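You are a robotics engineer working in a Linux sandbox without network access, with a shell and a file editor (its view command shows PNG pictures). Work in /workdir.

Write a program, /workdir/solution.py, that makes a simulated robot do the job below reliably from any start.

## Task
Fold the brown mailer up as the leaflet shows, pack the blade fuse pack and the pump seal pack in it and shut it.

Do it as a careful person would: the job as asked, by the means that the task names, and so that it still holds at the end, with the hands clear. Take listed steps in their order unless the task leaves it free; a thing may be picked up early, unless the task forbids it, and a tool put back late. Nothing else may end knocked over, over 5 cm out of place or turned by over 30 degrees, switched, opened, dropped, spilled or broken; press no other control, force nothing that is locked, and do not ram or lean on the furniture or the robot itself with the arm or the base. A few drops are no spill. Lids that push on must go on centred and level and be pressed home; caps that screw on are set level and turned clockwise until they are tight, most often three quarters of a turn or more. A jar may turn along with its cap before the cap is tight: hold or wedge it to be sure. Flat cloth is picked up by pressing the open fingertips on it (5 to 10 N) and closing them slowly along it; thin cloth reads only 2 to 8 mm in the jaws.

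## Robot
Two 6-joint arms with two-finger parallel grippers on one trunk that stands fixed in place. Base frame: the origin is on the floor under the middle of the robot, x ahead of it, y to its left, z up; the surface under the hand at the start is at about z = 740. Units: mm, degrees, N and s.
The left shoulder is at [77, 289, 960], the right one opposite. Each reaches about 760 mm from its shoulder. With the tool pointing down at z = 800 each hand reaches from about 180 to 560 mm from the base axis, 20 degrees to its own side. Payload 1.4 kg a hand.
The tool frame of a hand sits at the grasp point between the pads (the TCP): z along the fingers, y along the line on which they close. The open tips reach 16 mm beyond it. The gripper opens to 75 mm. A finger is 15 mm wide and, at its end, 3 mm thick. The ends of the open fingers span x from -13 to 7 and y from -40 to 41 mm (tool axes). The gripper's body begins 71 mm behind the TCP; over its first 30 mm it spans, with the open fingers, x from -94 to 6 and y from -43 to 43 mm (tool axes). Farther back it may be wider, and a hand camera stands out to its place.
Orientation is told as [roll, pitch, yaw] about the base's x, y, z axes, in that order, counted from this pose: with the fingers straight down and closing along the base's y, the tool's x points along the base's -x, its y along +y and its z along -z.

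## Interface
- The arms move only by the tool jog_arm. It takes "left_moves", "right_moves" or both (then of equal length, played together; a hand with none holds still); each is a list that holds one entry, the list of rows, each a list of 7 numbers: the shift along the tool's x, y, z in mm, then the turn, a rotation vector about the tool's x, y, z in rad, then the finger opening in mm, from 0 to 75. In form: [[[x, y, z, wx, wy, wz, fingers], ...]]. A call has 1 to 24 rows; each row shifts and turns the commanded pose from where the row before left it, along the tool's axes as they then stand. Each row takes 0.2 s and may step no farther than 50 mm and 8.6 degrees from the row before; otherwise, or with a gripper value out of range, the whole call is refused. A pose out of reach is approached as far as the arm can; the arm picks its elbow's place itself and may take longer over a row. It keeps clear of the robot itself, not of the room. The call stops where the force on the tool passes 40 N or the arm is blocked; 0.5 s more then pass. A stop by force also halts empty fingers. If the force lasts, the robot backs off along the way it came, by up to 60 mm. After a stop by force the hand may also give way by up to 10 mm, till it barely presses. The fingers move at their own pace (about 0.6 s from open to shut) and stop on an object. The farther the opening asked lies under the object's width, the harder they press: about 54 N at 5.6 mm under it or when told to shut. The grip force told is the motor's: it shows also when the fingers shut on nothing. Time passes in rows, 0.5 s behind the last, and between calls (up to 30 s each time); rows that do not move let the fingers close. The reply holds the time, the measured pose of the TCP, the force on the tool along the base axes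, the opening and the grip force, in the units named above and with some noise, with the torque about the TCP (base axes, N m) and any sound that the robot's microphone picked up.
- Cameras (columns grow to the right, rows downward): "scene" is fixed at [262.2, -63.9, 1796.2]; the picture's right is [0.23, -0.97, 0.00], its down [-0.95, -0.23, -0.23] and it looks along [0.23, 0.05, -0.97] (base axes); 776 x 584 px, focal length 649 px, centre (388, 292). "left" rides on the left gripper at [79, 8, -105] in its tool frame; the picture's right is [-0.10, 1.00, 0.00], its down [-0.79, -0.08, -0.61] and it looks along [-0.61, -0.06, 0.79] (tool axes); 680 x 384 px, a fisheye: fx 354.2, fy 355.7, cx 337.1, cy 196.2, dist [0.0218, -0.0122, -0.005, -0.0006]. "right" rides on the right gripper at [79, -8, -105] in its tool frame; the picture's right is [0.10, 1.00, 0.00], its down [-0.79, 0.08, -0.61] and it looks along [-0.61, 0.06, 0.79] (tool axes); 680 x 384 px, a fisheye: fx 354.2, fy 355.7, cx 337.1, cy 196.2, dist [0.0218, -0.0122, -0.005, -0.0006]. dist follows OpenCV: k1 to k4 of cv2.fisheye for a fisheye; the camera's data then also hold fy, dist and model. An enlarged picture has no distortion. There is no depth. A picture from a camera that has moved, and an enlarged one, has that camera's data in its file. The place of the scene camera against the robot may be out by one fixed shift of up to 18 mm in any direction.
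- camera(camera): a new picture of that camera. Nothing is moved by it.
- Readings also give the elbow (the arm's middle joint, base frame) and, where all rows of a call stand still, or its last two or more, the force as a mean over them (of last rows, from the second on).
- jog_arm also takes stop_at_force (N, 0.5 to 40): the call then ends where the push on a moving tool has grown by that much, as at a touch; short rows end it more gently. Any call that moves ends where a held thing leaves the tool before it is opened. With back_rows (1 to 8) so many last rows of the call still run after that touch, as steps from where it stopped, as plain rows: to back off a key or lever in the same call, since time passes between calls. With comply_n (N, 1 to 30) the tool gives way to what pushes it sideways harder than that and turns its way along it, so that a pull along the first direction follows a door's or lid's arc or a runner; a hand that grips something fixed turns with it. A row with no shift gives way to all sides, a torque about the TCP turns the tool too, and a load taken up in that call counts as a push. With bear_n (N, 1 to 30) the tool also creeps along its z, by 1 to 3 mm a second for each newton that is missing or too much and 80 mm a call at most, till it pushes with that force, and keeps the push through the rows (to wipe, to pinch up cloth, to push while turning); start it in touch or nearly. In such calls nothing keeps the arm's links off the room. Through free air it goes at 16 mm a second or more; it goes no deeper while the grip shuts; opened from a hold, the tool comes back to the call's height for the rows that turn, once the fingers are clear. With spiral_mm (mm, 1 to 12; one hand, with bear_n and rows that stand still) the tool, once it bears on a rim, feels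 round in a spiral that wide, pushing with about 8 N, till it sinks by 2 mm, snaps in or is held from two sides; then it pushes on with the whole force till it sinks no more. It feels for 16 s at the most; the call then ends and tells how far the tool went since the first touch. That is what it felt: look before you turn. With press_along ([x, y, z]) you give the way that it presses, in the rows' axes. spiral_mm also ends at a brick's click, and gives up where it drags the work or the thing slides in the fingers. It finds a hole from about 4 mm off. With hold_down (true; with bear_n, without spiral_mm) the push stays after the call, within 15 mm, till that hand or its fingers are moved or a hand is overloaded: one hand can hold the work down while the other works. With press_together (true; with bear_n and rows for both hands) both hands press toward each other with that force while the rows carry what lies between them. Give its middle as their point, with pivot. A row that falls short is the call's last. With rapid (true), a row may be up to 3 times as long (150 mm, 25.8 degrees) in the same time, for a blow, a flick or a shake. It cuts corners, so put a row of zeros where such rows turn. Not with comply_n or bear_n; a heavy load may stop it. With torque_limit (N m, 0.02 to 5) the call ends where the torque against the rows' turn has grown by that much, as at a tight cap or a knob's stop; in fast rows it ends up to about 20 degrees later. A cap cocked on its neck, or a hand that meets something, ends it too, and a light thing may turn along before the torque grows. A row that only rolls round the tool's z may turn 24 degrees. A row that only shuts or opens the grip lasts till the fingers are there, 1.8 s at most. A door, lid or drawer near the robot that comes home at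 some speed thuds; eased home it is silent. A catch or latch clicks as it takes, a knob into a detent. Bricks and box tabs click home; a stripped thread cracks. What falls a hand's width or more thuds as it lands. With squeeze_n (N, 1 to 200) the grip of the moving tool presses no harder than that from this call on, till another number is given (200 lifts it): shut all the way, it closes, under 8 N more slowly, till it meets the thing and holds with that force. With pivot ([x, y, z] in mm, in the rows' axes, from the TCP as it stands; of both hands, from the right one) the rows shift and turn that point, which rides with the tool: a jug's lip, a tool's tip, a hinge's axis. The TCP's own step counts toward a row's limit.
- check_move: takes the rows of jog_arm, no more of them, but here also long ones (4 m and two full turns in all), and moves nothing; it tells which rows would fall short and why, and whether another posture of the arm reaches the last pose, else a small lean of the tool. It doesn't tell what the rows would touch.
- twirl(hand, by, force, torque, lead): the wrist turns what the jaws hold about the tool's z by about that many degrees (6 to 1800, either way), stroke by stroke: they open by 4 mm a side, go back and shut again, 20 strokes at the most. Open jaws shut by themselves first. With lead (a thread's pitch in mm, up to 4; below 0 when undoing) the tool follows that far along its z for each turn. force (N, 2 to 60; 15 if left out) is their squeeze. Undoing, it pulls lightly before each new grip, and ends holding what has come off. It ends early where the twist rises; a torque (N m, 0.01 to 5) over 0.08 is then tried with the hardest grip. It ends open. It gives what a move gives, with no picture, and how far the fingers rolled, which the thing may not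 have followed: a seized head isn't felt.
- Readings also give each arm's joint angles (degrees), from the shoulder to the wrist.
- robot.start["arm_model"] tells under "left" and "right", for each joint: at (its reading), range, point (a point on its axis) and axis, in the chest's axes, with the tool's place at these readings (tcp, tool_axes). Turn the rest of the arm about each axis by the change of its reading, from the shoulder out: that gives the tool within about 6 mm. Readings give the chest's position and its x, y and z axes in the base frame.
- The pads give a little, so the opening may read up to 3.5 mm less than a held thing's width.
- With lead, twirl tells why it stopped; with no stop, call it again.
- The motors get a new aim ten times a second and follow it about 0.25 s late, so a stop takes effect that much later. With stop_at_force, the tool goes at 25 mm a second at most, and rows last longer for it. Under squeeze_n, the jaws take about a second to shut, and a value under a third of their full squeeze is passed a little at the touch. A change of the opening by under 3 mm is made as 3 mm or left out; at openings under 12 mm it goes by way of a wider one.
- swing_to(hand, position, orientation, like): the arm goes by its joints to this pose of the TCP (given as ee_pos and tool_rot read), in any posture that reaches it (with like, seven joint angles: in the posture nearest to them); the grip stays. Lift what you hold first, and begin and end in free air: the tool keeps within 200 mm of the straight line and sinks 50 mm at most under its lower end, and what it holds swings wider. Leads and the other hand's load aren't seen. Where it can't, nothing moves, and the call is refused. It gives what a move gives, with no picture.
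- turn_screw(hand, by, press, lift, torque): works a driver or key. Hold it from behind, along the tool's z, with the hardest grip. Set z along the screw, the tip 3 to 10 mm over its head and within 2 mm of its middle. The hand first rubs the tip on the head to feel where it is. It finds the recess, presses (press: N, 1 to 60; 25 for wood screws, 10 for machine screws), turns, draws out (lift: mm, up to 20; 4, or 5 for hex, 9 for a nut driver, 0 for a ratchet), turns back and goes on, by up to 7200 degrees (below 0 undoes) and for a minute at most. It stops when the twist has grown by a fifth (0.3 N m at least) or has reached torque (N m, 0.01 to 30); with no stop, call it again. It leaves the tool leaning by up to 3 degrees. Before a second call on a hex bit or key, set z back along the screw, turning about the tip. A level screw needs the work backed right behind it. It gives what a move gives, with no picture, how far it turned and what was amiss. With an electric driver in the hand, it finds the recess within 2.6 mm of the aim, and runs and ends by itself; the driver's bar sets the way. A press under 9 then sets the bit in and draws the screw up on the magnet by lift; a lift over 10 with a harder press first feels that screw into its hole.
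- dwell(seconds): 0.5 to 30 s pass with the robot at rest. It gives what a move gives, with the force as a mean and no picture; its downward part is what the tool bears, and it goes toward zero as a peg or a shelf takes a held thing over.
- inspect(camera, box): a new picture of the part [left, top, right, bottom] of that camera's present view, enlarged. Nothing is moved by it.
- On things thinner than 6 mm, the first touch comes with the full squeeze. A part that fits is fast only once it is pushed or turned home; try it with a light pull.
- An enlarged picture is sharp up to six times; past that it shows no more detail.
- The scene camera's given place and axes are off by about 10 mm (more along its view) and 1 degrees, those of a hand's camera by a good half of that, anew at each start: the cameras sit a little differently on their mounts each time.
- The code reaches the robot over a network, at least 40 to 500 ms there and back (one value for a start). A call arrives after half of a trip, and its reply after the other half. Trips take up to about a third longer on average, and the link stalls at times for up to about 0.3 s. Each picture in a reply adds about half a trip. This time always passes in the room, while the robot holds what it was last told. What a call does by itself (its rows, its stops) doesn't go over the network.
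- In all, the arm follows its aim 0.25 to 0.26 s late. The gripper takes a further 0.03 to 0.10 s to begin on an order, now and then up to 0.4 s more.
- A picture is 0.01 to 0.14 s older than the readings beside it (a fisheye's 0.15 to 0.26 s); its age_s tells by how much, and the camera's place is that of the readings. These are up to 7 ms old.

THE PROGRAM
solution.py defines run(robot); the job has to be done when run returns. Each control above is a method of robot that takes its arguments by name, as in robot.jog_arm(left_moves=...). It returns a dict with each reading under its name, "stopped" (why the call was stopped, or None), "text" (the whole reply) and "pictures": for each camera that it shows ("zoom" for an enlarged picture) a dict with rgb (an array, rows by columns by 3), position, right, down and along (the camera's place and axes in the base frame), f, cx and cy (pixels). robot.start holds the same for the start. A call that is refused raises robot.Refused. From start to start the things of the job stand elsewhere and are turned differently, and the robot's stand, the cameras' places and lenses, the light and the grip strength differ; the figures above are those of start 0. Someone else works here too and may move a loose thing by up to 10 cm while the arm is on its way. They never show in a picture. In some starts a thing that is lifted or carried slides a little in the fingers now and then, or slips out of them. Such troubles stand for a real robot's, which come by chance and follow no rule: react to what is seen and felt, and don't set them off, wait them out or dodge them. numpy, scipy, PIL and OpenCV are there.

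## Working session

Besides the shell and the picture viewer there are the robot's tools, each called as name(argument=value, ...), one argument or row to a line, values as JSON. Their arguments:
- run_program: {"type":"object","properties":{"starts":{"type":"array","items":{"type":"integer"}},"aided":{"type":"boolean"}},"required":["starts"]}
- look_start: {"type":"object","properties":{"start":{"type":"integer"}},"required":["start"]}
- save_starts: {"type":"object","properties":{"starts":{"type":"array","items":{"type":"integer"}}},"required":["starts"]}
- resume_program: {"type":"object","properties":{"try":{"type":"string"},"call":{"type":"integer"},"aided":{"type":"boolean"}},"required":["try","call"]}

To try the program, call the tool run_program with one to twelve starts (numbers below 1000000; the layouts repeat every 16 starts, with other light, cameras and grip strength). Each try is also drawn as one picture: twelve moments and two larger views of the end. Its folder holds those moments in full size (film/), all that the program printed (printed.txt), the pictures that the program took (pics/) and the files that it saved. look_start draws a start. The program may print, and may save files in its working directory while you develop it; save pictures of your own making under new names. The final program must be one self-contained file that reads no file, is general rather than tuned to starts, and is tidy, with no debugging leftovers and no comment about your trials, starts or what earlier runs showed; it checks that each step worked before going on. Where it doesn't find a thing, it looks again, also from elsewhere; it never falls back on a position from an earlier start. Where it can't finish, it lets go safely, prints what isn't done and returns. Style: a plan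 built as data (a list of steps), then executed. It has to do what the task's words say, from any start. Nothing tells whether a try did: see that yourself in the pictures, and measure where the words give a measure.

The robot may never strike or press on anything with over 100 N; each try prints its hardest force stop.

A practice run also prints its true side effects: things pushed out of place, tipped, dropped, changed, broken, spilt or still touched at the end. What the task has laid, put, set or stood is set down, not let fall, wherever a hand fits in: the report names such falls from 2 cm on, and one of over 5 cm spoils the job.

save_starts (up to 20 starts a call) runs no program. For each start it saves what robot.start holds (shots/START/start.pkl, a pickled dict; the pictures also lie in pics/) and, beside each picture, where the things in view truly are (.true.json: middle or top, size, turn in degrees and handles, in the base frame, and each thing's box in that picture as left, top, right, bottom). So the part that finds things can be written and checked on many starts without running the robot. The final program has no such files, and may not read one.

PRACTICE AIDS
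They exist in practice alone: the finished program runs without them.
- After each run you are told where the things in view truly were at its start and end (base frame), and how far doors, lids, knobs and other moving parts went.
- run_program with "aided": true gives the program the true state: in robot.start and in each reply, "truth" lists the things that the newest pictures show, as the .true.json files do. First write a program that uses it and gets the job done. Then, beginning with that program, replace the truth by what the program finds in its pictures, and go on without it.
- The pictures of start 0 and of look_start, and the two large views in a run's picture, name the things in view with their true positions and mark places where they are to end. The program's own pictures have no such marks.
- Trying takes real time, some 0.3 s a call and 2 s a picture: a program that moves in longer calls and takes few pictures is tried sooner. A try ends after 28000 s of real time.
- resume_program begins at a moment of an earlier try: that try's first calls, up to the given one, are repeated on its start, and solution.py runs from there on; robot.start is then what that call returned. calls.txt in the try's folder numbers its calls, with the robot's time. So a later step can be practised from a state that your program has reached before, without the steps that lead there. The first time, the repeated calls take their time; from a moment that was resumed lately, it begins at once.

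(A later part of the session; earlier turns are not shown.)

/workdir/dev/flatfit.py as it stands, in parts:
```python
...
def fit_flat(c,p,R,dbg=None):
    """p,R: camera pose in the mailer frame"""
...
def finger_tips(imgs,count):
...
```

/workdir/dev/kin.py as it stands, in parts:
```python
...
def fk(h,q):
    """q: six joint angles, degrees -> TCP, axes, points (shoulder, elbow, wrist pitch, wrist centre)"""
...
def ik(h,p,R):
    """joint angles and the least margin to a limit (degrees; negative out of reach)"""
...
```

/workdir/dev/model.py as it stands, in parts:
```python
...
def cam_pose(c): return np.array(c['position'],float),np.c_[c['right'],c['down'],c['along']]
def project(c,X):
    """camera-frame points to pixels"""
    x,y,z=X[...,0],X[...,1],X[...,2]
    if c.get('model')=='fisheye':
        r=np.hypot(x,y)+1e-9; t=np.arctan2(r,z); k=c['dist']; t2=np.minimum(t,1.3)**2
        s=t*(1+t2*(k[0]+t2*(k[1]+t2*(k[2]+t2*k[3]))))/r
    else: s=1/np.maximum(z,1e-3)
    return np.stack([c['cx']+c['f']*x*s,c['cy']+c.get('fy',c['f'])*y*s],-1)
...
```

```bash
cd /workdir; cat > dev/core.py <<'E'
import numpy as np, cv2, pickle, base64, json
from scipy.optimize import least_squares
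from scipy.spatial.transform import Rotation as Rot
np.set_printoptions(precision=1,suppress=True,linewidth=200)
DOWN=np.diag([-1.,1,-1]); UP=np.array([0,0,1.]); TABLE=740.
def rpy2R(a): return Rot.from_euler('xyz',a,degrees=True).as_matrix()@DOWN
def R2rpy(R): return Rot.from_matrix(R@DOWN.T).as_euler('xyz',degrees=True)
def unit(v): v=np.asarray(v,float); return v/np.linalg.norm(v)
def rot(v): return Rot.from_rotvec(v).as_matrix()
def rotvec(R): return Rot.from_matrix(R).as_rotvec()
def rotz(a): return rot([0,0,np.radians(a)])
def frame(z,x):
    z=unit(z); x=unit(np.array(x,float)-z*np.dot(x,z)); return np.c_[x,np.cross(z,x),z]
E
cat > dev/arm.py <<'E'
FRICTION=np.array([.33,1.25,.85,.9,.65,.6]); BIAS=np.array([0,-.08,-.2,.05,0,0]); KP=np.radians([80,80,80,10,10,10])
TIP=np.array([1.,0,16])
def joint_axes(h,q):
    s=1 if h=='left' else -1
    p,R,(S,E,P,W)=fk(h,q); a=np.radians(q[0]); r=np.array([np.cos(a),-s*np.sin(a),0]); n=np.cross(UP,r)
    return np.array([-s*UP,n,n,n,s*np.cross(n,unit(P-W))*1.0,-s*R[:,2]]),np.array([S-20*r,S,E,P,W,W]),p,R
def torques(h,q,force,at):
    A,P,p,R=joint_axes(h,q); return (A*np.cross((p+R@at-P)/1000,force)).sum(1)
def gravity(h,q):
    A,P,p,R=joint_axes(h,q); t=np.zeros(6)
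    for m,c,last in ((1.2,(P[1]+P[2])/2,2),(1.,(P[2]+P[3])/2,3),(.45,P[3],3),(.4,P[4],4),(.75,p+R@[-44,0,-90],6)):
        t[:last]+=(A*np.cross((c-P)/1000,[0,0,-9.81*m])).sum(1)[:last]
    return t
class Arm:
    def __init__(s,h,r):
        s.h=h; s.offset=np.zeros(6); s.sag=np.array([0,.06,.1,.25,.3,0]); s.slack=np.array([.2,.04,0,.02,.08,.07]); s.fric=FRICTION.copy(); s.bias=BIAS.copy()
        s.dir=np.zeros(6); s.read(r); s.resync(); s.gap=min(75.,r[h+'_finger_gap'])
        p,R=cam_pose(r['pictures'][h]); s.cam_p=s.raw[1].T@(p-s.raw[0]); s.cam_R=Rot.from_matrix(s.raw[1].T@R).as_matrix(); s.cam0=s.cam_p.copy(),s.cam_R.copy()
    def read(s,r):
        s.raw=np.array(r[s.h+'_ee_pos'],float),rpy2R(r[s.h+'_tool_rot']); s.q=ik(s.h,*s.raw)[0]
        s.force=np.array(r[s.h+'_contact_force']); s.width=r[s.h+'_finger_gap']
    def resync(s): s.cmd=s.raw; s.aim=s.pose()
    def flex(s,q,d): return s.offset+s.sag*gravity(s.h,q)-s.slack*d
    def pose(s): return fk(s.h,s.q+s.flex(s.q,s.dir))[:2]
    def camera(s): p,R=s.pose(); return p+R@s.cam_p,R@s.cam_R
    def rows(s,way):
        """way: list of (p,R,gap,push) -> jog rows"""
        q0=s.q+s.flex(s.q,s.dir); prev=ik(s.h,*s.aim)[0]; d=s.dir.copy(); out=[]; p0,R0=s.cmd; dirs=[]
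        for k,(p,R,g,push) in enumerate(way):
            q,m=ik(s.h,p,R)
            if m<1: print('IK!',s.h,q,m)
            lead=q0 if k==0 else prev
            d=np.where(np.abs(q-lead)>(.12 if k==0 else .015),np.sign(q-lead),d); prev=q
            t=torques(s.h,q,push,TIP) if push is not None else np.zeros(6)
            qc=q-s.flex(q,d)+s.bias+s.fric*d+t/KP
            p1,R1,_=fk(s.h,qc); out.append([*(R0.T@(p1-p0)),*rotvec(R0.T@R1),g]); p0,R0=p1,R1; dirs.append((d,(p1,R1),(p,R),g))
        return out,dirs
    def line(s,p1,R1=None,g=None,step=30,push=None,start=None,n=None,at=TIP):
        p0,R0=start or s.aim; R1=R0 if R1 is None else R1; g=s.gap if g is None else g
        rv=rotvec(R0.T@R1); a,b=p0+R0@at,p1+R1@at
        n=n or int(max(1,np.ceil(np.linalg.norm(b-a)/step),np.ceil(np.linalg.norm(rv)/min(.11,step/100))))
        out=[]
        for k in range(1,n+1): R=R0@rot(rv*k/n); out.append((a+(b-a)*k/n-R@at,R,g,push))
        return out
def split(rows):
    """rows that are too long are halved; returns for each row of the hands' lists the number of parts"""
    return max(int(np.ceil(max(np.linalg.norm(r[:3])/48,np.linalg.norm(r[3:6])/.145,1e-6))) for r in rows)
def parts(r,n):
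    Q=rot(np.array(r[3:6])/n); v=np.array(r[:3])/n; out=[]
    for _ in range(n): out.append([*map(float,v),*map(float,np.array(r[3:6])/n),float(r[6])]); v=Q.T@v
    return out
class Rig:
    def __init__(s,robot):
        s.robot=robot; s.last=robot.start; s.arms={h:Arm(h,s.last) for h in('left','right')}
    def take(s,r):
        s.last=r
        for a in s.arms.values(): a.read(r)
        for l in r['text'].split('\n'):
            if not l.startswith(('time','left_','right_','chest','left joints','right joints','stops so far')): print('   >>',l)
        return r
    def play(s,ways,**kw):
        n=max(map(len,ways.values())); plan={h:s.arms[h].rows(w+[w[-1]]*(n-len(w))) for h,w in ways.items()}; k=0
        while k<n:
            moves={h:[] for h in plan}; used=0
            while k<n:
                m=split([plan[h][0][k] for h in plan])
                if used+m>24: break
                for h in plan: moves[h]+=parts(plan[h][0][k],m)
                used+=m; k+=1
            r=s.take(s.robot.jog_arm(**{h+'_moves':[m] for h,m in moves.items()},**kw))
            for h in plan: a=s.arms[h]; a.dir,a.cmd,a.aim,a.gap=plan[h][1][k-1]
            if r['stopped']:
                for h in plan: s.arms[h].resync()
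                return False
        return True
    def go(s,h,p,R=None,g=None,step=30,push=None,n=None,**kw): return s.play({h:s.arms[h].line(p,R,g,step,push,n=n)},**kw)
    def wait(s,t): s.take(s.robot.dwell(seconds=t))
    def shot(s,cam):
        r=s.robot.camera(camera=cam); s.truth=r.get('truth'); return r['pictures'][cam]
def calibrate(arms,obs,tips,O,yaw):
    """obs: per arm a list of (q,dir,camera place,camera axes in the blank's frame)"""
    H=list(obs); prior=[np.r_[a.offset*0,a.cam0[0],np.zeros(3),a.sag[1:5],a.slack[0]] for a in (arms[h] for h in H)]
    sig=np.r_[[1.,1.5,1.5,2.5,2,3],[8]*3,[.5]*3,[.08,.12,.3,.5],.08]; G={h:[gravity(h,o[0]) for o in obs[h]] for h in H}
    def res(z,raw=False):
        r=[];fit=[]; M=rotz(z[-1]); o=np.array([z[-3],z[-2],TABLE])
        for i,h in enumerate(H):
            a=arms[h]; x=z[17*i:17*i+17]; sag=np.r_[0,x[12:16],0]; slack=np.r_[x[16],a.slack[1:]]; cR=rot(np.radians(x[9:12]))@a.cam0[1]
            for (q,d,cp,cr),g in zip(obs[h],G[h]):
                p,R,_=fk(h,q+x[:6]+sag*g-slack*d); Rt=M@cr@cR.T; pt=o+M@cp-Rt@x[6:9]
                fit.append(np.r_[p+R@TIP-pt-Rt@TIP,np.degrees(rotvec(R@Rt.T))*3])
            c,px,P=tips[h]; r.append(((project(c,(P-x[6:9])@cR)-px)*2).ravel()); r.append((x-prior[i])/sig*.5)
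        if raw: return np.array(fit),r[::2]
        return np.r_[np.ravel(fit),np.concatenate(r)]
    z=least_squares(res,np.r_[np.concatenate(prior),O[:2],yaw],loss='soft_l1',f_scale=1.5).x
    for i,h in enumerate(H):
        a=arms[h]; x=z[17*i:17*i+17]; a.offset=x[:6]; a.cam_p=x[6:9]; a.cam_R=rot(np.radians(x[9:12]))@a.cam0[1]; a.sag=np.r_[0,x[12:16],0]; a.slack[0]=x[16]
        a.aim=a.pose(); print('cal',h,np.round(x,2).tolist())
    f,t=res(z,True); print('cal rms',np.sqrt((f**2).mean(0)).round(2).tolist(),t,'mailer',z[-3:])
    return np.array([z[-3],z[-2],TABLE]),z[-1]
E
cat > /tmp/t.py <<'E'
for f in('core','kin','model','flatfit','arm'): exec(open(f'dev/{f}.py').read())
np.set_printoptions(precision=2)
for h in('left','right'):
    q=np.array([20,30,100,20,70,30.]);A,P,p,R=joint_axes(h,q)
    for i in range(6):
        d=q.copy();d[i]+=.01;p2,R2,_=fk(h,d);print(rotvec(R2@R.T)/np.radians(.01)-A[i],(p2-p)/np.radians(.01)-np.cross(A[i],p-P[i]))
E
python3 /tmp/t.py
```

```text
[ 0. -0.  0.] [-0.04  0.02  0.  ]
[ 0. -0.  0.] [-0.04  0.01  0.01]
[ 0. -0.  0.] [-0.02  0.01  0.03]
[ 0. -0.  0.] [-0.01  0.    0.02]
[ 0. -0.  0.] [-0.    0.01  0.01]
[-0.  0.  0.] [0. 0. 0.]
[-0. -0. -0.] [-0.04 -0.02  0.  ]
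[-0. -0. -0.] [-0.04 -0.01  0.01]
[-0. -0. -0.] [-0.02 -0.01  0.03]
[-0. -0. -0.] [-0.01 -0.    0.02]
[-0. -0. -0.] [-0.   -0.01  0.01]
[ 0.  0. -0.] [ 0. -0.  0.]
```

```bash
cd /workdir; cat > dev/exp.py <<'E'
SHORT={'left front ear':'eFL','right front ear':'eFR','left back ear':'eBL','right back ear':'eBR','front wall':'F','back wall':'B','left outer wall':'oL','right outer wall':'oR','left wall top':'tL','right wall top':'tR','left inner wall':'iL','right inner wall':'iR','lid':'lid','left lid wing':'wL','right lid wing':'wR','tuck flap':'tuck'}
SIDE={'left':-1,'right':1}; OTHER={'left':'right','right':'left'}
class Counter:
    def __init__(s,robot,n=0): s._r=robot; s.n=n; s.start=robot.start; s.Refused=robot.Refused; s.log=[]
    def __getattr__(s,k):
        f=getattr(s._r,k)
        def g(**a):
            r=f(**a); s.n+=1; return r
        return g
class Exp(Rig):
    def __init__(s,robot,state=None):
        robot=Counter(robot); s.T={}; s.ang={}
        if state is None:
            super().__init__(robot); s.upd(s.last.get('truth')); s.setframe()
        else:
            d=pickle.loads(base64.b64decode(state)); arms=d.pop('arms'); robot.n=d.pop('n'); s.__dict__.update(d); s.robot=robot; s.last=robot.start; s.arms={}
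            for h,v in arms.items(): a=s.arms[h]=Arm.__new__(Arm); a.__dict__.update(v)
    def save(s,name):
        d={k:v for k,v in s.__dict__.items() if k not in('robot','last','arms','truth')}; d['n']=s.robot.n; d['arms']={h:a.__dict__ for h,a in s.arms.items()}
        pickle.dump(d,open(f'ck_{name}.pkl','wb')); print('CHECKPOINT',name,'call',s.robot.n)
    def upd(s,tr):
        s.seen=[]
        for t in tr or []:
            s.T[t['name']]=t; s.seen.append(t['name'])
            if 'now' in t: s.ang[SHORT[t['name'][13:]]]=t['now']
    def setframe(s):
        m=s.T['brown mailer']; s.O=np.array([*m['centre'][:2],740.]); s.yaw=m['yaw']
    @property
    def M(s): return rotz(s.yaw)
    def W(s,tip,z,x,off=TIP):
        R=s.M@frame(z,x); return s.O+s.M@np.array(tip,float)-R@np.array(off,float),R
    def tip(s,h,off=TIP):
        p,R=s.arms[h].pose(); return s.M.T@(p+R@off-s.O)
    def way(s,h,pts,step=30,push=None):
        """pts: list of dict(tip,z,x,g,step,push,off); missing keys carry over"""
        a=s.arms[h]; start=a.aim; out=[]; g=a.gap; R=s.M.T@start[1]; z,x=R[:,2],R[:,0]; off=TIP
        for w in pts:
            z=w.get('z',z); x=w.get('x',x); g=w.get('g',g); step=w.get('step',step); push=w.get('push',push); off=w.get('off',off)
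            p,R=s.W(w['tip'],z,x,off); out+=a.line(p,R,g,step,None if push is None else s.M@np.array(push,float),start,w.get('n'),np.array(off,float)); start=(p,R)
        return out
    def to(s,h,tip,z=None,x=None,**k):
        kw={n:k.pop(n) for n in list(k) if n not in('g','step','push','off','n')}
        w=dict(tip=tip,**k)
        if z is not None: w.update(z=z,x=x)
        return s.play({h:s.way(h,[w])},**kw)
    def path(s,h,pts,**kw): return s.play({h:s.way(h,pts)},**kw)
    def st(s,tag,h=None,pic=None):
        s.upd(s.last.get('truth'))
        for c in (pic or '').split(): s.shot(c); s.upd(s.truth)
        m=s.T['brown mailer']; out=[]
        a=' '.join(f"{SHORT.get(n[13:],n[13:])}={s.T[n]['now']:.0f}" for n in s.seen if 'now' in s.T[n] and abs(s.T[n]['now'])>0.5)
        for k in (h or '').split():
            A=s.arms[k]; out+=[k[0],s.tip(k),'e',s.M.T@(A.pose()[0]+A.pose()[1]@TIP-A.aim[0]-A.aim[1]@TIP),'F',A.force@s.M,'g',A.width]
        print(f'#{s.robot.n}',tag,'|',a,'| M',*[int(v) for v in m['centre']],int(m['yaw']),m['tilt'],'|',*out)
    def park(s,h,g=0): return s.arms[h].line(np.array([270,-SIDE[h]*430,940.]),rpy2R([0,0,-SIDE[h]*25]),g,45)
    def calib(s):
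        obs={}; tips={}
        for h,sd in SIDE.items():
            a=s.arms[h]; s.play({OTHER[h]:s.park(OTHER[h])}); obs[h]=[]; ims={0:[],75:[]}
            for tip,z,x,g in (((60,-20,110),(0,0,-1),(0,-1,0),75),((30,10,70),(-.2,0,-1),(-1,-.2,0),75),((130,60,70),(-.9,.2,-1),(-.3,-1,0),75),((150,-10,60),(-1,0,-1),(1,-.3,0),0),
                              ((100,-60,60),(-.4,.5,-1),(1,-.5,0),0),((70,60,80),(-.2,.8,-1),(0,-1,0),0),((20,20,60),(-.7,.1,-1),(-.2,1,0),0),((60,40,90),(-.2,-.2,-1),(.4,-1,0),75)):
                m=np.array([sd,1,1]); p,R=s.W(tip*m,z*m,x*m); q,mg=ik(h,p,R)
                if mg<5 or fk(h,q)[2][3][0]<225: print('skip',h,tip,q); continue
                s.play({h:a.line(p,R,g,40)+[(p,R,g,None)]*3}); c=s.shot(h); cp,cR=a.camera()
                cp,cR,n,e=fit_flat(c,s.M.T@(cp-s.O),s.M.T@cR); ims[g].append(c['rgb'])
                if n>80 and e<.4: obs[h].append((a.q.copy(),a.dir.copy(),cp,cR))
                else: print('bad fit',n,e)
            tips[h]=({k:v for k,v in c.items() if k!='rgb'},np.r_[finger_tips(ims[75],2),finger_tips(ims[0],1)],np.array([[6.5,-39,16],[6.5,39,16],[6.5,0,16]]))
        s.O,s.yaw=calibrate(s.arms,obs,tips,s.O,s.yaw); s.caldata=(obs,tips)
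E
cat > dev/build.sh <<'E'
#!/bin/bash
# build.sh experiment.py [checkpoint.pkl]
cd /workdir; cat dev/core.py dev/kin.py dev/model.py dev/flatfit.py dev/arm.py dev/exp.py $EXTRA > solution.py
if [ -n "$2" ]; then echo "STATE='$(base64 -w0 $2)'" >> solution.py; else echo "STATE=None" >> solution.py; fi
cat $1 >> solution.py; python3 -m py_compile solution.py
E
chmod +x dev/build.sh
cat > dev/e5.py <<'E'
def run(robot):
    A=Exp(robot,STATE); A.calib(); A.play({h:A.park(h) for h in SIDE}); A.save('cal')
    for h,sd in SIDE.items():
        m=np.array([sd,1,1])
        for tip,z,x in(((200,-95,0),(0,0,-1),(0,-1,0)),((200,-95,0),(-1,0,-1),(0,-1,0)),((190,110,0),(-1,0,-1),(1,0,0))):
            tip=np.array(tip)*m; A.to(h,tip+[0,0,50],z*m,x*m); A.to(h,tip+[0,0,10],step=10); A.st('above',h)
            A.to(h,tip+[0,0,5],step=3); A.st('5',h)
            A.to(h,tip+[0,0,-6],step=2); A.st('-6',h)
            A.to(h,tip+[0,0,-2],step=2,push=[0,0,-10]); A.st('10N',h)
            A.to(h,tip+[0,0,40],step=10)
        A.play({h:A.park(h)})
E
dev/build.sh dev/e5.py
```

```text
(no output)
```

run_program(
  starts=[12],
  aided=true,
)

```text
start 12: the program ran to its end; ended at 115 s after 63 calls; force stops 0; side effects: none; picture: runs/010_start12/film.png
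truly, at the start (base frame, mm): brown mailer middle [423.0, -52.0, 741.0], turned -79.0 degrees; blade fuse pack middle [403.0, 315.0, 749.0], turned -10.0 degrees; brown mailer inside top [427.0, -51.0, 743.0], turned -79.0 degrees; pump seal pack middle [416.0, -358.0, 749.0], turned -89.0 degrees; brown mailer right front ear middle [360.0, -186.0, 741.0], turned to -0.0 degrees (shut 90.0, open 0.0); brown mailer left front ear middle [316.0, 50.0, 741.0], turned to -0.0 degrees (shut 90.0, open 0.0); brown mailer left wall top middle [393.0, 110.0, 741.0], turned to 0.0 degrees (shut 90.0, open 0.0); brown mailer left outer wall middle [399.0, 76.0, 741.0], turned to -0.0 degrees (shut 90.0, open 0.0); brown mailer left inner wall middle [386.0, 144.0, 741.0], turned to 0.0 degrees (shut 90.0, open 0.0); brown mailer right outer wall middle [447.0, -180.0, 741.0], turned to -0.0 degrees (shut 90.0, open 0.0); brown mailer right wall top middle [454.0, -214.0, 741.0], turned to 0.0 degrees (shut 90.0, open 0.0); brown mailer front wall middle [337.0, -68.0, 741.0], turned to 0.0 degrees (shut 90.0, open 0.0); brown mailer right inner wall middle [460.0, -248.0, 741.0], turned to 0.0 degrees (shut 90.0, open 0.0); brown mailer left back ear middle [486.0, 82.0, 741.0], turned to 0.0 degrees (shut 90.0, open 0.0); brown mailer right back ear middle [531.0, -154.0, 741.0], turned to 0.0 degrees (shut 90.0, open 0.0); brown mailer back wall middle [510.0, -35.0, 741.0], turned to -0.0 degrees (shut 90.0, open 0.0)
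truly, at the end (base frame, mm): brown mailer middle [423.0, -52.0, 741.0], turned -79.0 degrees; blade fuse pack middle [403.0, 315.0, 749.0], turned -10.0 degrees; brown mailer inside top [427.0, -51.0, 743.0], turned -79.0 degrees; pump seal pack middle [416.0, -358.0, 749.0], turned -89.0 degrees; brown mailer right front ear middle [360.0, -186.0, 741.0], turned to -0.0 degrees (shut 90.0, open 0.0); brown mailer right inner wall middle [460.0, -248.0, 741.0], turned to 0.0 degrees (shut 90.0, open 0.0); brown mailer right wall top middle [454.0, -214.0, 741.0], turned to 0.0 degrees (shut 90.0, open 0.0); brown mailer right outer wall middle [447.0, -180.0, 741.0], turned to -0.0 degrees (shut 90.0, open 0.0); brown mailer left inner wall middle [386.0, 144.0, 741.0], turned to 0.0 degrees (shut 90.0, open 0.0); brown mailer left wall top middle [393.0, 110.0, 741.0], turned to 0.0 degrees (shut 90.0, open 0.0); brown mailer front wall middle [337.0, -68.0, 741.0], turned to 0.0 degrees (shut 90.0, open 0.0); brown mailer right back ear middle [531.0, -154.0, 741.0], turned to 0.0 degrees (shut 90.0, open 0.0); brown mailer left outer wall middle [399.0, 76.0, 741.0], turned to -0.0 degrees (shut 90.0, open 0.0); brown mailer left front ear middle [316.0, 50.0, 741.0], turned to -0.0 degrees (shut 90.0, open 0.0)
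truly, parts that move: brown mailer right front ear turns from 90 (shut) to 0 (open) degrees: -0 at the start, -0 to -0 on the way, -0 at the end; brown mailer left front ear turns from 90 (shut) to 0 (open) degrees: -0 at the start, -0 to -0 on the way, -0 at the end; brown mailer left wall top turns from 90 (shut) to 0 (open) degrees: 0 at the start, 0 to 0 on the way, 0 at the end; brown mailer left outer wall turns from 90 (shut) to 0 (open) degrees: -0 at the start, -0 to -0 on the way, -0 at the end; brown mailer left inner wall turns from 90 (shut) to 0 (open) degrees: 0 at the start, 0 to 0 on the way, 0 at the end; brown mailer right outer wall turns from 90 (shut) to 0 (open) degrees: -0 at the start, -0 to -0 on the way, -0 at the end; brown mailer right wall top turns from 90 (shut) to 0 (open) degrees: 0 at the start, 0 to 0 on the way, 0 at the end; brown mailer front wall turns from 90 (shut) to 0 (open) degrees: 0 at the start, 0 to 0 on the way, 0 at the end
 0.5 -1.5  2.6] F [-0.6 -2.4  5.9] g 0.0
#52 above |  | M 423 -52 741 -79 0 | r [201.4 -96.3   8.8] e [ 1.4 -1.3 -1.2] F [-1.7 -2.8  1.7] g 0.0
#53 5 |  | M 423 -52 741 -79 0 | r [200.9 -94.6   3.5] e [ 0.9  0.4 -1.5] F [-2.3 -3.7  2.5] g 0.0
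#54 -6 |  | M 423 -52 741 -79 0 | r [200.9 -93.8   1.8] e [0.9 1.2 7.8] F [ 1.4 -3.3  5.7] g 0.0
#55 10N |  | M 423 -52 741 -79 0 | r [202.2 -93.8  -0.4] e [2.2 1.2 1.6] F [3.9 2.9 8.9] g 0.0
IK! right [ -2.4  73.7  33.1  85.6  46.4 -95.7] -1.9359222836246772
IK! right [  -2.1   83.1   13.8   95.2   46.3 -101.2] -7.209769352992396
IK! right [  -1.8   83.1   13.8   94.9   46.2 -106.8] -10.190477167149766
IK! right [  -1.8   84.2   13.8   93.8   46.2 -106.8] -9.638374239270888
IK! right [  -1.8   85.3   13.8   92.7   46.2 -106.8] -9.180659780793178
IK! right [  -1.8   86.4   13.8   91.7   46.2 -106.8] -8.817829774040547
IK! right [  -1.8   87.5   13.8   90.6   46.2 -106.8] -8.55027985489238
#58 above |  | M 423 -52 741 -79 0 | r [189.2 103.8  10.9] e [-0.8 -6.2  0.9] F [-0.7 -5.8  1.4] g 0.0
IK! right [  -1.8   87.8   13.8   90.3   46.2 -106.8] -8.49831651936654
IK! right [  -1.8   88.    13.8   90.    46.2 -106.8] -8.45233058849891
#59 5 |  | M 423 -52 741 -79 0 | r [189.4 106.2   7.2] e [-0.6 -3.8  2.2] F [ 0.4 -4.4  1.9] g 0.0
IK! right [  -1.8   88.2   13.8   89.8   46.2 -106.8] -8.422408391216152
IK! right [  -1.8   88.4   13.8   89.6   46.2 -106.8] -8.395703524093165
IK! right [  -1.8   88.6   13.8   89.4   46.2 -106.8] -8.372216975181118
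IK! right [  -1.8   88.8   13.8   89.2   46.2 -106.8] -8.351949613791476
IK! right [  -1.8   89.    13.8   89.    46.2 -106.8] -8.334902190334958
IK! right [  -1.8   89.2   13.8   88.8   46.2 -106.8] -8.321075336182787
#60 -6 |  | M 423 -52 741 -79 0 | r [188.6 108.1   4. ] e [-1.4 -1.9 10. ] F [ 1.  -5.1  3.7] g 0.0
IK! right [  -1.8   89.    13.8   89.    46.2 -106.8] -8.33631888336049
IK! right [  -1.8   88.8   13.8   89.2   46.2 -106.8] -8.355395109477229
#61 10N |  | M 423 -52 741 -79 0 | r [189.7 107.5   2.3] e [-0.3 -2.5  4.3] F [1.4 2.7 8. ] g 0.0
IK! right [  -1.8   87.9   13.8   90.2   46.2 -106.8] -8.47734609720203
IK! right [  -1.8   87.    13.8   91.1   46.2 -106.8] -8.666791905395371
IK! right [  -1.8   86.    13.8   92.    46.2 -106.8] -8.923585799700561
IK! right [  -1.8   85.1   13.8   92.9   46.2 -106.8] -9.247529559670795
IK! right [  -1.8   84.2   13.8   93.8   46.2 -106.8] -9.638374239270888
IK! right [ -2.6  71.1  38.   80.1  47.  -99.9] 0.14629109437024113
```

```bash
cd /workdir; cat $(ls -d runs/* | tail -1)/printed.txt
```

```text
skip left (30, 10, 70) [ 33.8  41.4  87.   43.6  82.  123.8]
skip left (20, 20, 60) [  37.9   32.8  115.5    1.    71.7 -134. ]
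skip left (60, 40, 90) [28.8 77.3 13.8 90.4 74.3 17. ]
skip right (20, 20, 60) [  18.2   33.2  111.9   24.3   56.2 -177.5]
skip right (60, 40, 90) [ 21.6  77.7  13.8  97.6  77.  -13.1]
cal left [0.81, -0.65, -0.25, -1.34, 1.85, 0.54, 74.95, 5.59, -93.66, 0.15, -0.15, -0.25, 0.03, 0.08, 0.54, 0.42, 0.2]
cal right [-0.66, -0.95, -0.19, -0.45, -0.2, 1.29, 83.82, -11.78, -113.17, -0.23, -0.31, -0.1, 0.05, 0.1, 0.64, -0.07, 0.08]
cal rms [0.38, 0.68, 0.66, 0.36, 0.39, 0.34] [array([-0.1,  0. , -0.2, -0.3,  0.4,  0.1]), array([ 0.4,  0.2, -0.2,  0.1, -0.2, -0.3])] mailer [426.8 -53.6 -79.7]
CHECKPOINT cal call 25
#27 above |  | M 423 -52 741 -79 0 | l [-201.5  -96.8    8.2] e [-1.5 -1.8 -1.8] F [0.4 0.1 2.4] g 0.0
#28 5 |  | M 423 -52 741 -79 0 | l [-199.9  -95.8    3.1] e [ 0.1 -0.8 -1.9] F [ 0.7 -0.9  2. ] g 0.0
#29 -6 |  | M 423 -52 741 -79 0 | l [-199.6  -95.8    0.5] e [ 0.4 -0.8  6.5] F [-1.  -1.   8.9] g 0.0
#30 10N |  | M 423 -52 741 -79 0 | l [-200.   -94.9    0.3] e [0.  0.1 2.3] F [ 0.1 -2.3  5.9] g 0.0
#33 above |  | M 423 -52 741 -79 0 | l [-200.3  -94.     8.6] e [-0.3  1.  -1.4] F [ 0.  -2.1  2. ] g 0.0
#34 5 |  | M 423 -52 741 -79 0 | l [-198.9  -91.4    4.4] e [ 1.1  3.6 -0.6] F [-0.6 -1.7  2. ] g 0.0
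#35 -6 |  | M 423 -52 741 -79 0 | l [-197.8  -92.2    0.7] e [2.2 2.8 6.7] F [-3.7 -2.2  8.3] g 0.0
#36 10N |  | M 423 -52 741 -79 0 | l [-200.3  -91.1   -0.8] e [-0.3  3.9  1.2] F [0.7 3.1 5.6] g 0.0
#39 above |  | M 423 -52 741 -79 0 | l [-188.9  111.2   11.8] e [1.1 1.2 1.8] F [0.6 0.2 1.6] g 0.0
#40 5 |  | M 423 -52 741 -79 0 | l [-188.6  112.1    7.7] e [1.4 2.1 2.7] F [ 0.1 -1.2  1.6] g 0.0
#41 -6 |  | M 423 -52 741 -79 0 | l [-188.9  110.6    4.2] e [ 1.1  0.6 10.2] F [-2.4 -3.6  6.5] g 0.0
#42 10N |  | M 423 -52 741 -79 0 | l [-191.2  110.1    2. ] e [-1.2  0.1  4. ] F [-0.5 -0.4  9.2] g 0.0
#46 above |  | M 423 -52 741 -79 0 | r [199.3 -97.6   8. ] e [-0.7 -2.6 -2. ] F [-0.7  0.   1.5] g 0.0
#47 5 |  | M 423 -52 741 -79 0 | r [200.4 -95.3   3.1] e [ 0.4 -0.3 -1.9] F [0.1 0.9 1.2] g 0.0
#48 -6 |  | M 423 -52 741 -79 0 | r [200.5 -96.8   0.7] e [ 0.5 -1.8  6.7] F [-1.6 -0.6  8.7] g 0.0
#49 10N |  | M 423 -52 741 -79 0 | r [200.5 -96.5   0.6] e [ 0.5 -1.5  2.6] F [-0.6 -2.4  5.9] g 0.0
#52 above |  | M 423 -52 741 -79 0 | r [201.4 -96.3   8.8] e [ 1.4 -1.3 -1.2] F [-1.7 -2.8  1.7] g 0.0
#53 5 |  | M 423 -52 741 -79 0 | r [200.9 -94.6   3.5] e [ 0.9  0.4 -1.5] F [-2.3 -3.7  2.5] g 0.0
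#54 -6 |  | M 423 -52 741 -79 0 | r [200.9 -93.8   1.8] e [0.9 1.2 7.8] F [ 1.4 -3.3  5.7] g 0.0
#55 10N |  | M 423 -52 741 -79 0 | r [202.2 -93.8  -0.4] e [2.2 1.2 1.6] F [3.9 2.9 8.9] g 0.0
IK! right [ -2.4  73.7  33.1  85.6  46.4 -95.7] -1.9359222836246772
IK! right [  -2.1   83.1   13.8   95.2   46.3 -101.2] -7.209769352992396
IK! right [  -1.8   83.1   13.8   94.9   46.2 -106.8] -10.190477167149766
IK! right [  -1.8   84.2   13.8   93.8   46.2 -106.8] -9.638374239270888
IK! right [  -1.8   85.3   13.8   92.7   46.2 -106.8] -9.180659780793178
IK! right [  -1.8   86.4   13.8   91.7   46.2 -106.8] -8.817829774040547
IK! right [  -1.8   87.5   13.8   90.6   46.2 -106.8] -8.55027985489238
#58 above |  | M 423 -52 741 -79 0 | r [189.2 103.8  10.9] e [-0.8 -6.2  0.9] F [-0.7 -5.8  1.4] g 0.0
IK! right [  -1.8   87.8   13.8   90.3   46.2 -106.8] -8.49831651936654
IK! right [  -1.8   88.    13.8   90.    46.2 -106.8] -8.45233058849891
#59 5 |  | M 423 -52 741 -79 0 | r [189.4 106.2   7.2] e [-0.6 -3.8  2.2] F [ 0.4 -4.4  1.9] g 0.0
IK! right [  -1.8   88.2   13.8   89.8   46.2 -106.8] -8.422408391216152
IK! right [  -1.8   88.4   13.8   89.6   46.2 -106.8] -8.395703524093165
IK! right [  -1.8   88.6   13.8   89.4   46.2 -106.8] -8.372216975181118
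IK! right [  -1.8   88.8   13.8   89.2   46.2 -106.8] -8.351949613791476
IK! right [  -1.8   89.    13.8   89.    46.2 -106.8] -8.334902190334958
IK! right [  -1.8   89.2   13.8   88.8   46.2 -106.8] -8.321075336182787
#60 -6 |  | M 423 -52 741 -79 0 | r [188.6 108.1   4. ] e [-1.4 -1.9 10. ] F [ 1.  -5.1  3.7] g 0.0
IK! right [  -1.8   89.    13.8   89.    46.2 -106.8] -8.33631888336049
IK! right [  -1.8   88.8   13.8   89.2   46.2 -106.8] -8.355395109477229
#61 10N |  | M 423 -52 741 -79 0 | r [189.7 107.5   2.3] e [-0.3 -2.5  4.3] F [1.4 2.7 8. ] g 0.0
IK! right [  -1.8   87.9   13.8   90.2   46.2 -106.8] -8.47734609720203
IK! right [  -1.8   87.    13.8   91.1   46.2 -106.8] -8.666791905395371
IK! right [  -1.8   86.    13.8   92.    46.2 -106.8] -8.923585799700561
IK! right [  -1.8   85.1   13.8   92.9   46.2 -106.8] -9.247529559670795
IK! right [  -1.8   84.2   13.8   93.8   46.2 -106.8] -9.638374239270888
IK! right [ -2.6  71.1  38.   80.1  47.  -99.9] 0.14629109437024113
```

```bash
cd /workdir
sed -i "s/if m<1: print('IK!',s.h,q,m)/if m<1 and k==len(way)-1 or m<-3 and k%6==0: print('IK!',s.h,q,round(m))/" dev/arm.py
cat > dev/e6.py <<'E'
def run(robot):
    A=Exp(robot,STATE)
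    for h,el,v in(('right',45,-85),('left',60,-85),('left',38,85)):
        sd=SIDE[h]; o=OTHER[h]; m=np.array([sd,1,1]); e=np.radians(el)
        A.to(o,[-30*sd,0,50],np.array([.45,0.2,-1])*m,[0,-1,0],g=0); A.to(o,[-30*sd,0,8],step=15); A.to(o,[-30*sd,0,-1],step=3,push=[0,0,-10]); A.st('hold',o)
        z=np.array([-np.cos(e),0,-np.sin(e)])*m; x=[0,-1,0]
        A.to(h,[156*sd,v,40],z,x,g=0); A.to(h,[156*sd,v,8],step=10); A.to(h,[155*sd,v,0],step=2); A.st('down',h)
        A.to(h,[148*sd,v,0],step=2); A.st('148',h,h)
        A.to(h,[141*sd,v,0],step=2); A.st('141',h,h)
        for a in(8,16,30,50,70):
            r=np.radians(a); A.to(h,[(95+44*np.cos(r))*sd,v,44*np.sin(r)],step=3); A.st(f'a{a}',h,h if a==16 else '')
        for u in(95,75,55):
            A.to(h,[u*sd,v,38 if u>60 else 25],step=6); A.st(f'push{u}',h)
            A.to(h,[150*sd,v,42],step=12); A.st('rel'); A.wait(6); A.st('rel6')
        A.to(h,[170*sd,v,90]);A.to(o,[-30*sd,0,90])
E
dev/build.sh dev/e6.py runs/010_start12/ck_cal.pkl
```

```text
(no output)
```

resume_program(
  try="010_start12",
  call=25,
  aided=true,
)

```text
start 12: the program ran to its end; ended at 219 s after 81 calls; force stops 0; side effects: none; picture: runs/011_start12/film.png
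truly, at the start (base frame, mm): brown mailer middle [423.0, -52.0, 741.0], turned -79.0 degrees; blade fuse pack middle [403.0, 315.0, 749.0], turned -10.0 degrees; brown mailer inside top [427.0, -51.0, 743.0], turned -79.0 degrees; pump seal pack middle [416.0, -358.0, 749.0], turned -89.0 degrees; brown mailer right front ear middle [360.0, -186.0, 741.0], turned to -0.0 degrees (shut 90.0, open 0.0); brown mailer left front ear middle [316.0, 50.0, 741.0], turned to -0.0 degrees (shut 90.0, open 0.0); brown mailer left wall top middle [393.0, 110.0, 741.0], turned to 0.0 degrees (shut 90.0, open 0.0); brown mailer left outer wall middle [399.0, 76.0, 741.0], turned to -0.0 degrees (shut 90.0, open 0.0); brown mailer left inner wall middle [386.0, 144.0, 741.0], turned to 0.0 degrees (shut 90.0, open 0.0); brown mailer right outer wall middle [447.0, -180.0, 741.0], turned to -0.0 degrees (shut 90.0, open 0.0); brown mailer right wall top middle [454.0, -214.0, 741.0], turned to 0.0 degrees (shut 90.0, open 0.0); brown mailer front wall middle [337.0, -68.0, 741.0], turned to 0.0 degrees (shut 90.0, open 0.0); brown mailer right inner wall middle [460.0, -248.0, 741.0], turned to 0.0 degrees (shut 90.0, open 0.0); brown mailer left back ear middle [486.0, 82.0, 741.0], turned to 0.0 degrees (shut 90.0, open 0.0); brown mailer right back ear middle [531.0, -154.0, 741.0], turned to 0.0 degrees (shut 90.0, open 0.0); brown mailer back wall middle [510.0, -35.0, 741.0], turned to -0.0 degrees (shut 90.0, open 0.0)
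truly, at the end (base frame, mm): brown mailer middle [424.0, -52.0, 741.0], turned -79.0 degrees; blade fuse pack middle [403.0, 315.0, 749.0], turned -10.0 degrees; brown mailer inside top [428.0, -51.0, 743.0], turned -79.0 degrees; pump seal pack middle [416.0, -358.0, 749.0], turned -89.0 degrees; brown mailer left back ear middle [487.0, 82.0, 742.0], turned to 0.1 degrees (shut 90.0, open 0.0); brown mailer left wall top middle [394.0, 110.0, 742.0], turned to -0.0 degrees (shut 90.0, open 0.0); brown mailer left inner wall middle [387.0, 144.0, 742.0], turned to -0.0 degrees (shut 90.0, open 0.0); brown mailer right outer wall middle [448.0, -179.0, 742.0], turned to 0.0 degrees (shut 90.0, open 0.0); brown mailer front wall middle [338.0, -68.0, 742.0], turned to 0.0 degrees (shut 90.0, open 0.0); brown mailer back wall middle [510.0, -35.0, 741.0], turned to -0.0 degrees (shut 90.0, open 0.0); brown mailer left outer wall middle [400.0, 76.0, 742.0], turned to 0.0 degrees (shut 90.0, open 0.0); brown mailer left lid wing middle [575.0, 89.0, 742.0], turned to 0.0 degrees (shut 90.0, open 0.0); brown mailer right front ear middle [361.0, -185.0, 742.0], turned to 0.0 degrees (shut 90.0, open 0.0); brown mailer right back ear middle [531.0, -154.0, 742.0], turned to 0.0 degrees (shut 90.0, open 0.0); brown mailer right wall top middle [454.0, -214.0, 742.0], turned to -0.0 degrees (shut 90.0, open 0.0); brown mailer right inner wall middle [460.0, -247.0, 742.0], turned to -0.0 degrees (shut 90.0, open 0.0)
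truly, parts that move: brown mailer right front ear turns from 90 (shut) to 0 (open) degrees: -0 at the start, -0 to -0 on the way, 0 at the end; brown mailer left front ear turns from 90 (shut) to 0 (open) degrees: -0 at the start, -0 to -0 on the way, 0 at the end; brown mailer left wall top turns from 90 (shut) to 0 (open) degrees: 0 at the start, 0 to 0 on the way, -0 at the end; brown mailer left outer wall turns from 90 (shut) to 0 (open) degrees: -0 at the start, -0 to -0 on the way, 0 at the end; brown mailer left inner wall turns from 90 (shut) to 0 (open) degrees: 0 at the start, 0 to 0 on the way, -0 at the end; brown mailer right outer wall turns from 90 (shut) to 0 (open) degrees: -0 at the start, -0 to -0 on the way, 0 at the end; brown mailer right wall top turns from 90 (shut) to 0 (open) degrees: 0 at the start, 0 to 0 on the way, -0 at the end; brown mailer front wall turns from 90 (shut) to 0 (open) degrees: 0 at the start, 0 to 0 on the way, 0 at the end
0
#63 a8 |  | M 423 -52 741 -79 0 | l [-147.1  -85.1    2.2] e [-8.5 -0.1 -4. ] F [-1.7  0.5 -2.2] g 0.0
#65 a16 |  | M 423 -52 741 -79 0 | l [-138.7  -83.4   11.4] e [-1.4  1.6 -0.7] F [-1.1  0.3 -2.9] g 0.0
#66 a30 |  | M 423 -52 741 -79 0 | l [-133.2  -81.5   22.1] e [-0.1  3.5  0.1] F [-0.6  0.1 -2.7] g 0.0
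#67 a50 |  | M 423 -52 741 -79 0 | l [-122.8  -82.6   33.7] e [ 0.5  2.4 -0. ] F [-0.7  0.8 -2.5] g 0.0
#68 a70 |  | M 423 -52 741 -79 0 | l [-109.8  -83.9   41.6] e [0.2 1.1 0.2] F [-0.6  0.4 -2.7] g 0.0
#69 push95 |  | M 423 -52 741 -79 0 | l [-93.6 -83.4  37.6] e [ 1.4  1.6 -0.4] F [-3.1 -1.9  1.7] g 0.0
#70 rel |  | M 423 -52 741 -79 0 |
#71 rel6 |  | M 423 -52 741 -79 0 |
#72 push75 |  | M 423 -52 741 -79 0 | l [-73.8 -84.1  37.5] e [ 1.2  0.9 -0.5] F [-2.6 -2.3  1.3] g 0.0
#73 rel |  | M 423 -52 741 -79 0 |
#74 rel6 |  | M 423 -52 741 -79 0 |
#75 push55 |  | M 423 -52 741 -79 0 | l [-52.6 -83.8  25.6] e [2.4 1.2 0.6] F [-3.  -1.7  1.4] g 0.0
#76 rel |  | M 423 -52 741 -79 0 |
#77 rel6 |  | M 423 -52 741 -79 0 |
#82 hold |  | M 423 -52 741 -79 0 | r [30.5 -3.9  3.8] e [ 0.5 -3.9  4.8] F [ 1.3 -0.9 15.3] g 0.0
#85 down |  | M 423 -52 741 -79 0 | l [-153.5   88.2    1.8] e [1.5 3.2 1.8] F [-2.  -4.7  1.8] g 0.0
#87 148 |  | M 423 -52 741 -79 0 | l [-148.9   89.     1.9] e [-0.9  4.   1.9] F [-3.  -3.5  3.3] g 0.0
#89 141 |  | M 424 -52 741 -79 0 | l [-147.8   89.5    2. ] e [-6.8  4.5  2. ] F [-5.8 -2.2  3.9] g 0.0
#90 a8 |  | M 424 -52 741 -79 0 | l [-147.9   88.9    2.2] e [-9.3  3.9 -4. ] F [-4.   4.6 -1.4] g 0.0
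#92 a16 |  | M 424 -52 741 -79 0 | l [-147.9   88.7    3.3] e [-10.6   3.7  -8.8] F [-3.2  4.  -3. ] g 0.0
#93 a30 | eBL=8 | M 424 -52 741 -79 0 | l [-146.5   88.7   10.8] e [-13.4   3.7 -11.2] F [-4.8  0.3 -2. ] g 0.0
#94 a50 |  | M 424 -52 741 -79 0 | l [-124.4   82.1   26.3] e [-1.1 -2.9 -7.4] F [-0.5  0.3 -2.9] g 0.0
#95 a70 |  | M 424 -52 741 -79 0 | l [-109.8   85.7   37.6] e [ 0.3  0.7 -3.8] F [-0.2  1.  -1.3] g 0.0
#96 push95 |  | M 424 -52 741 -79 0 | l [-93.3  86.9  39.8] e [1.7 1.9 1.8] F [-1.5 -4.5  2.3] g 0.0
#97 rel |  | M 424 -52 741 -79 0 |
#98 rel6 |  | M 424 -52 741 -79 0 |
#99 push75 |  | M 424 -52 741 -79 0 | l [-74.1  85.4  41.3] e [0.9 0.4 3.3] F [-3.  -4.4  2. ] g 0.0
#100 rel |  | M 424 -52 741 -79 0 |
#101 rel6 |  | M 424 -52 741 -79 0 |
#102 push55 |  | M 424 -52 741 -79 0 | l [-52.9  86.3  28. ] e [2.1 1.3 3. ] F [-2.9 -5.5  2.4] g 0.0
#103 rel |  | M 424 -52 741 -79 0 |
#104 rel6 |  | M 424 -52 741 -79 0 |
```

```bash
cd /workdir; cat $(ls -d runs/* | tail -1)/printed.txt
```

```text
#28 hold |  | M 423 -52 741 -79 0 | l [-31.4  -0.9   3.3] e [-1.4 -0.9  4.3] F [-3.  -0.8 17. ] g 0.0
#31 down |  | M 423 -52 741 -79 0 | r [156.3 -82.3   2.2] e [1.3 2.7 2.2] F [-0.4 -4.   1.7] g 0.0
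#33 148 |  | M 423 -52 741 -79 0 | r [153.3 -82.2   2.1] e [5.3 2.8 2.1] F [7.1 2.7 1.7] g 0.0
#35 141 |  | M 423 -52 741 -79 0 | r [148.2 -82.1   2.5] e [7.2 2.9 2.5] F [6.  3.6 0.7] g 0.0
#36 a8 |  | M 423 -52 741 -79 0 | r [147.3 -84.7   3.4] e [ 8.7  0.3 -2.8] F [ 6.7  2.6 -1.9] g 0.0
#38 a16 |  | M 423 -52 741 -79 0 | r [136.6 -90.6  10.5] e [-0.7 -5.6 -1.6] F [ 0.6  2.1 -2. ] g 0.0
#39 a30 |  | M 423 -52 741 -79 0 | r [132.9 -88.5  20.7] e [-0.2 -3.5 -1.3] F [ 1.8  3.7 -3.1] g 0.0
#40 a50 |  | M 423 -52 741 -79 0 | r [123.7 -85.5  31.5] e [ 0.4 -0.5 -2.2] F [ 2.   2.6 -2.2] g 0.0
#41 a70 |  | M 423 -52 741 -79 0 | r [110.6 -85.1  38.8] e [ 0.6 -0.1 -2.6] F [ 1.9  4.  -1.5] g 0.0
#42 push95 |  | M 423 -52 741 -79 0 | r [ 96.4 -87.   35.4] e [ 1.4 -2.  -2.6] F [ 2.6  3.  -1.9] g 0.0
#43 rel |  | M 423 -52 741 -79 0 |
#44 rel6 |  | M 423 -52 741 -79 0 |
#45 push75 |  | M 423 -52 741 -79 0 | r [ 76.1 -86.6  35.7] e [ 1.1 -1.6 -2.3] F [ 1.4  4.1 -2. ] g 0.0
#46 rel |  | M 423 -52 741 -79 0 |
#47 rel6 |  | M 423 -52 741 -79 0 |
#48 push55 |  | M 423 -52 741 -79 0 | r [ 56.2 -86.7  22.3] e [ 1.2 -1.7 -2.7] F [ 0.6  3.7 -2.7] g 0.0
#49 rel |  | M 423 -52 741 -79 0 |
#50 rel6 |  | M 424 -52 741 -79 0 |
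#55 hold |  | M 423 -52 741 -79 0 | r [32.3 -5.7  3.6] e [ 2.3 -5.7  4.6] F [ 1.1 -1.5 17.8] g 0.0
#58 down |  | M 423 -52 741 -79 0 | l [-151.7  -82.3    1.7] e [3.3 2.7 1.7] F [-2.3 -2.   3. ] g 0.0
#60 148 |  | M 423 -52 741 -79 0 | l [-151.1  -82.6    1.5] e [-3.1  2.4  1.5] F [-6.9 -2.8  7.2] g 0.0
#62 141 |  | M 423 -52 741 -79 0 | l [-147.7  -82.     1.8] e [-6.7  3.   1.8] F [-8.  -3.4  9.2] g 0.0
#63 a8 |  | M 423 -52 741 -79 0 | l [-147.1  -85.1    2.2] e [-8.5 -0.1 -4. ] F [-1.7  0.5 -2.2] g 0.0
#65 a16 |  | M 423 -52 741 -79 0 | l [-138.7  -83.4   11.4] e [-1.4  1.6 -0.7] F [-1.1  0.3 -2.9] g 0.0
#66 a30 |  | M 423 -52 741 -79 0 | l [-133.2  -81.5   22.1] e [-0.1  3.5  0.1] F [-0.6  0.1 -2.7] g 0.0
#67 a50 |  | M 423 -52 741 -79 0 | l [-122.8  -82.6   33.7] e [ 0.5  2.4 -0. ] F [-0.7  0.8 -2.5] g 0.0
#68 a70 |  | M 423 -52 741 -79 0 | l [-109.8  -83.9   41.6] e [0.2 1.1 0.2] F [-0.6  0.4 -2.7] g 0.0
#69 push95 |  | M 423 -52 741 -79 0 | l [-93.6 -83.4  37.6] e [ 1.4  1.6 -0.4] F [-3.1 -1.9  1.7] g 0.0
#70 rel |  | M 423 -52 741 -79 0 |
#71 rel6 |  | M 423 -52 741 -79 0 |
#72 push75 |  | M 423 -52 741 -79 0 | l [-73.8 -84.1  37.5] e [ 1.2  0.9 -0.5] F [-2.6 -2.3  1.3] g 0.0
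#73 rel |  | M 423 -52 741 -79 0 |
#74 rel6 |  | M 423 -52 741 -79 0 |
#75 push55 |  | M 423 -52 741 -79 0 | l [-52.6 -83.8  25.6] e [2.4 1.2 0.6] F [-3.  -1.7  1.4] g 0.0
#76 rel |  | M 423 -52 741 -79 0 |
#77 rel6 |  | M 423 -52 741 -79 0 |
#82 hold |  | M 423 -52 741 -79 0 | r [30.5 -3.9  3.8] e [ 0.5 -3.9  4.8] F [ 1.3 -0.9 15.3] g 0.0
#85 down |  | M 423 -52 741 -79 0 | l [-153.5   88.2    1.8] e [1.5 3.2 1.8] F [-2.  -4.7  1.8] g 0.0
#87 148 |  | M 423 -52 741 -79 0 | l [-148.9   89.     1.9] e [-0.9  4.   1.9] F [-3.  -3.5  3.3] g 0.0
#89 141 |  | M 424 -52 741 -79 0 | l [-147.8   89.5    2. ] e [-6.8  4.5  2. ] F [-5.8 -2.2  3.9] g 0.0
#90 a8 |  | M 424 -52 741 -79 0 | l [-147.9   88.9    2.2] e [-9.3  3.9 -4. ] F [-4.   4.6 -1.4] g 0.0
#92 a16 |  | M 424 -52 741 -79 0 | l [-147.9   88.7    3.3] e [-10.6   3.7  -8.8] F [-3.2  4.  -3. ] g 0.0
#93 a30 | eBL=8 | M 424 -52 741 -79 0 | l [-146.5   88.7   10.8] e [-13.4   3.7 -11.2] F [-4.8  0.3 -2. ] g 0.0
#94 a50 |  | M 424 -52 741 -79 0 | l [-124.4   82.1   26.3] e [-1.1 -2.9 -7.4] F [-0.5  0.3 -2.9] g 0.0
#95 a70 |  | M 424 -52 741 -79 0 | l [-109.8   85.7   37.6] e [ 0.3  0.7 -3.8] F [-0.2  1.  -1.3] g 0.0
#96 push95 |  | M 424 -52 741 -79 0 | l [-93.3  86.9  39.8] e [1.7 1.9 1.8] F [-1.5 -4.5  2.3] g 0.0
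#97 rel |  | M 424 -52 741 -79 0 |
#98 rel6 |  | M 424 -52 741 -79 0 |
#99 push75 |  | M 424 -52 741 -79 0 | l [-74.1  85.4  41.3] e [0.9 0.4 3.3] F [-3.  -4.4  2. ] g 0.0
#100 rel |  | M 424 -52 741 -79 0 |
#101 rel6 |  | M 424 -52 741 -79 0 |
#102 push55 |  | M 424 -52 741 -79 0 | l [-52.9  86.3  28. ] e [2.1 1.3 3. ] F [-2.9 -5.5  2.4] g 0.0
#103 rel |  | M 424 -52 741 -79 0 |
#104 rel6 |  | M 424 -52 741 -79 0 |
```

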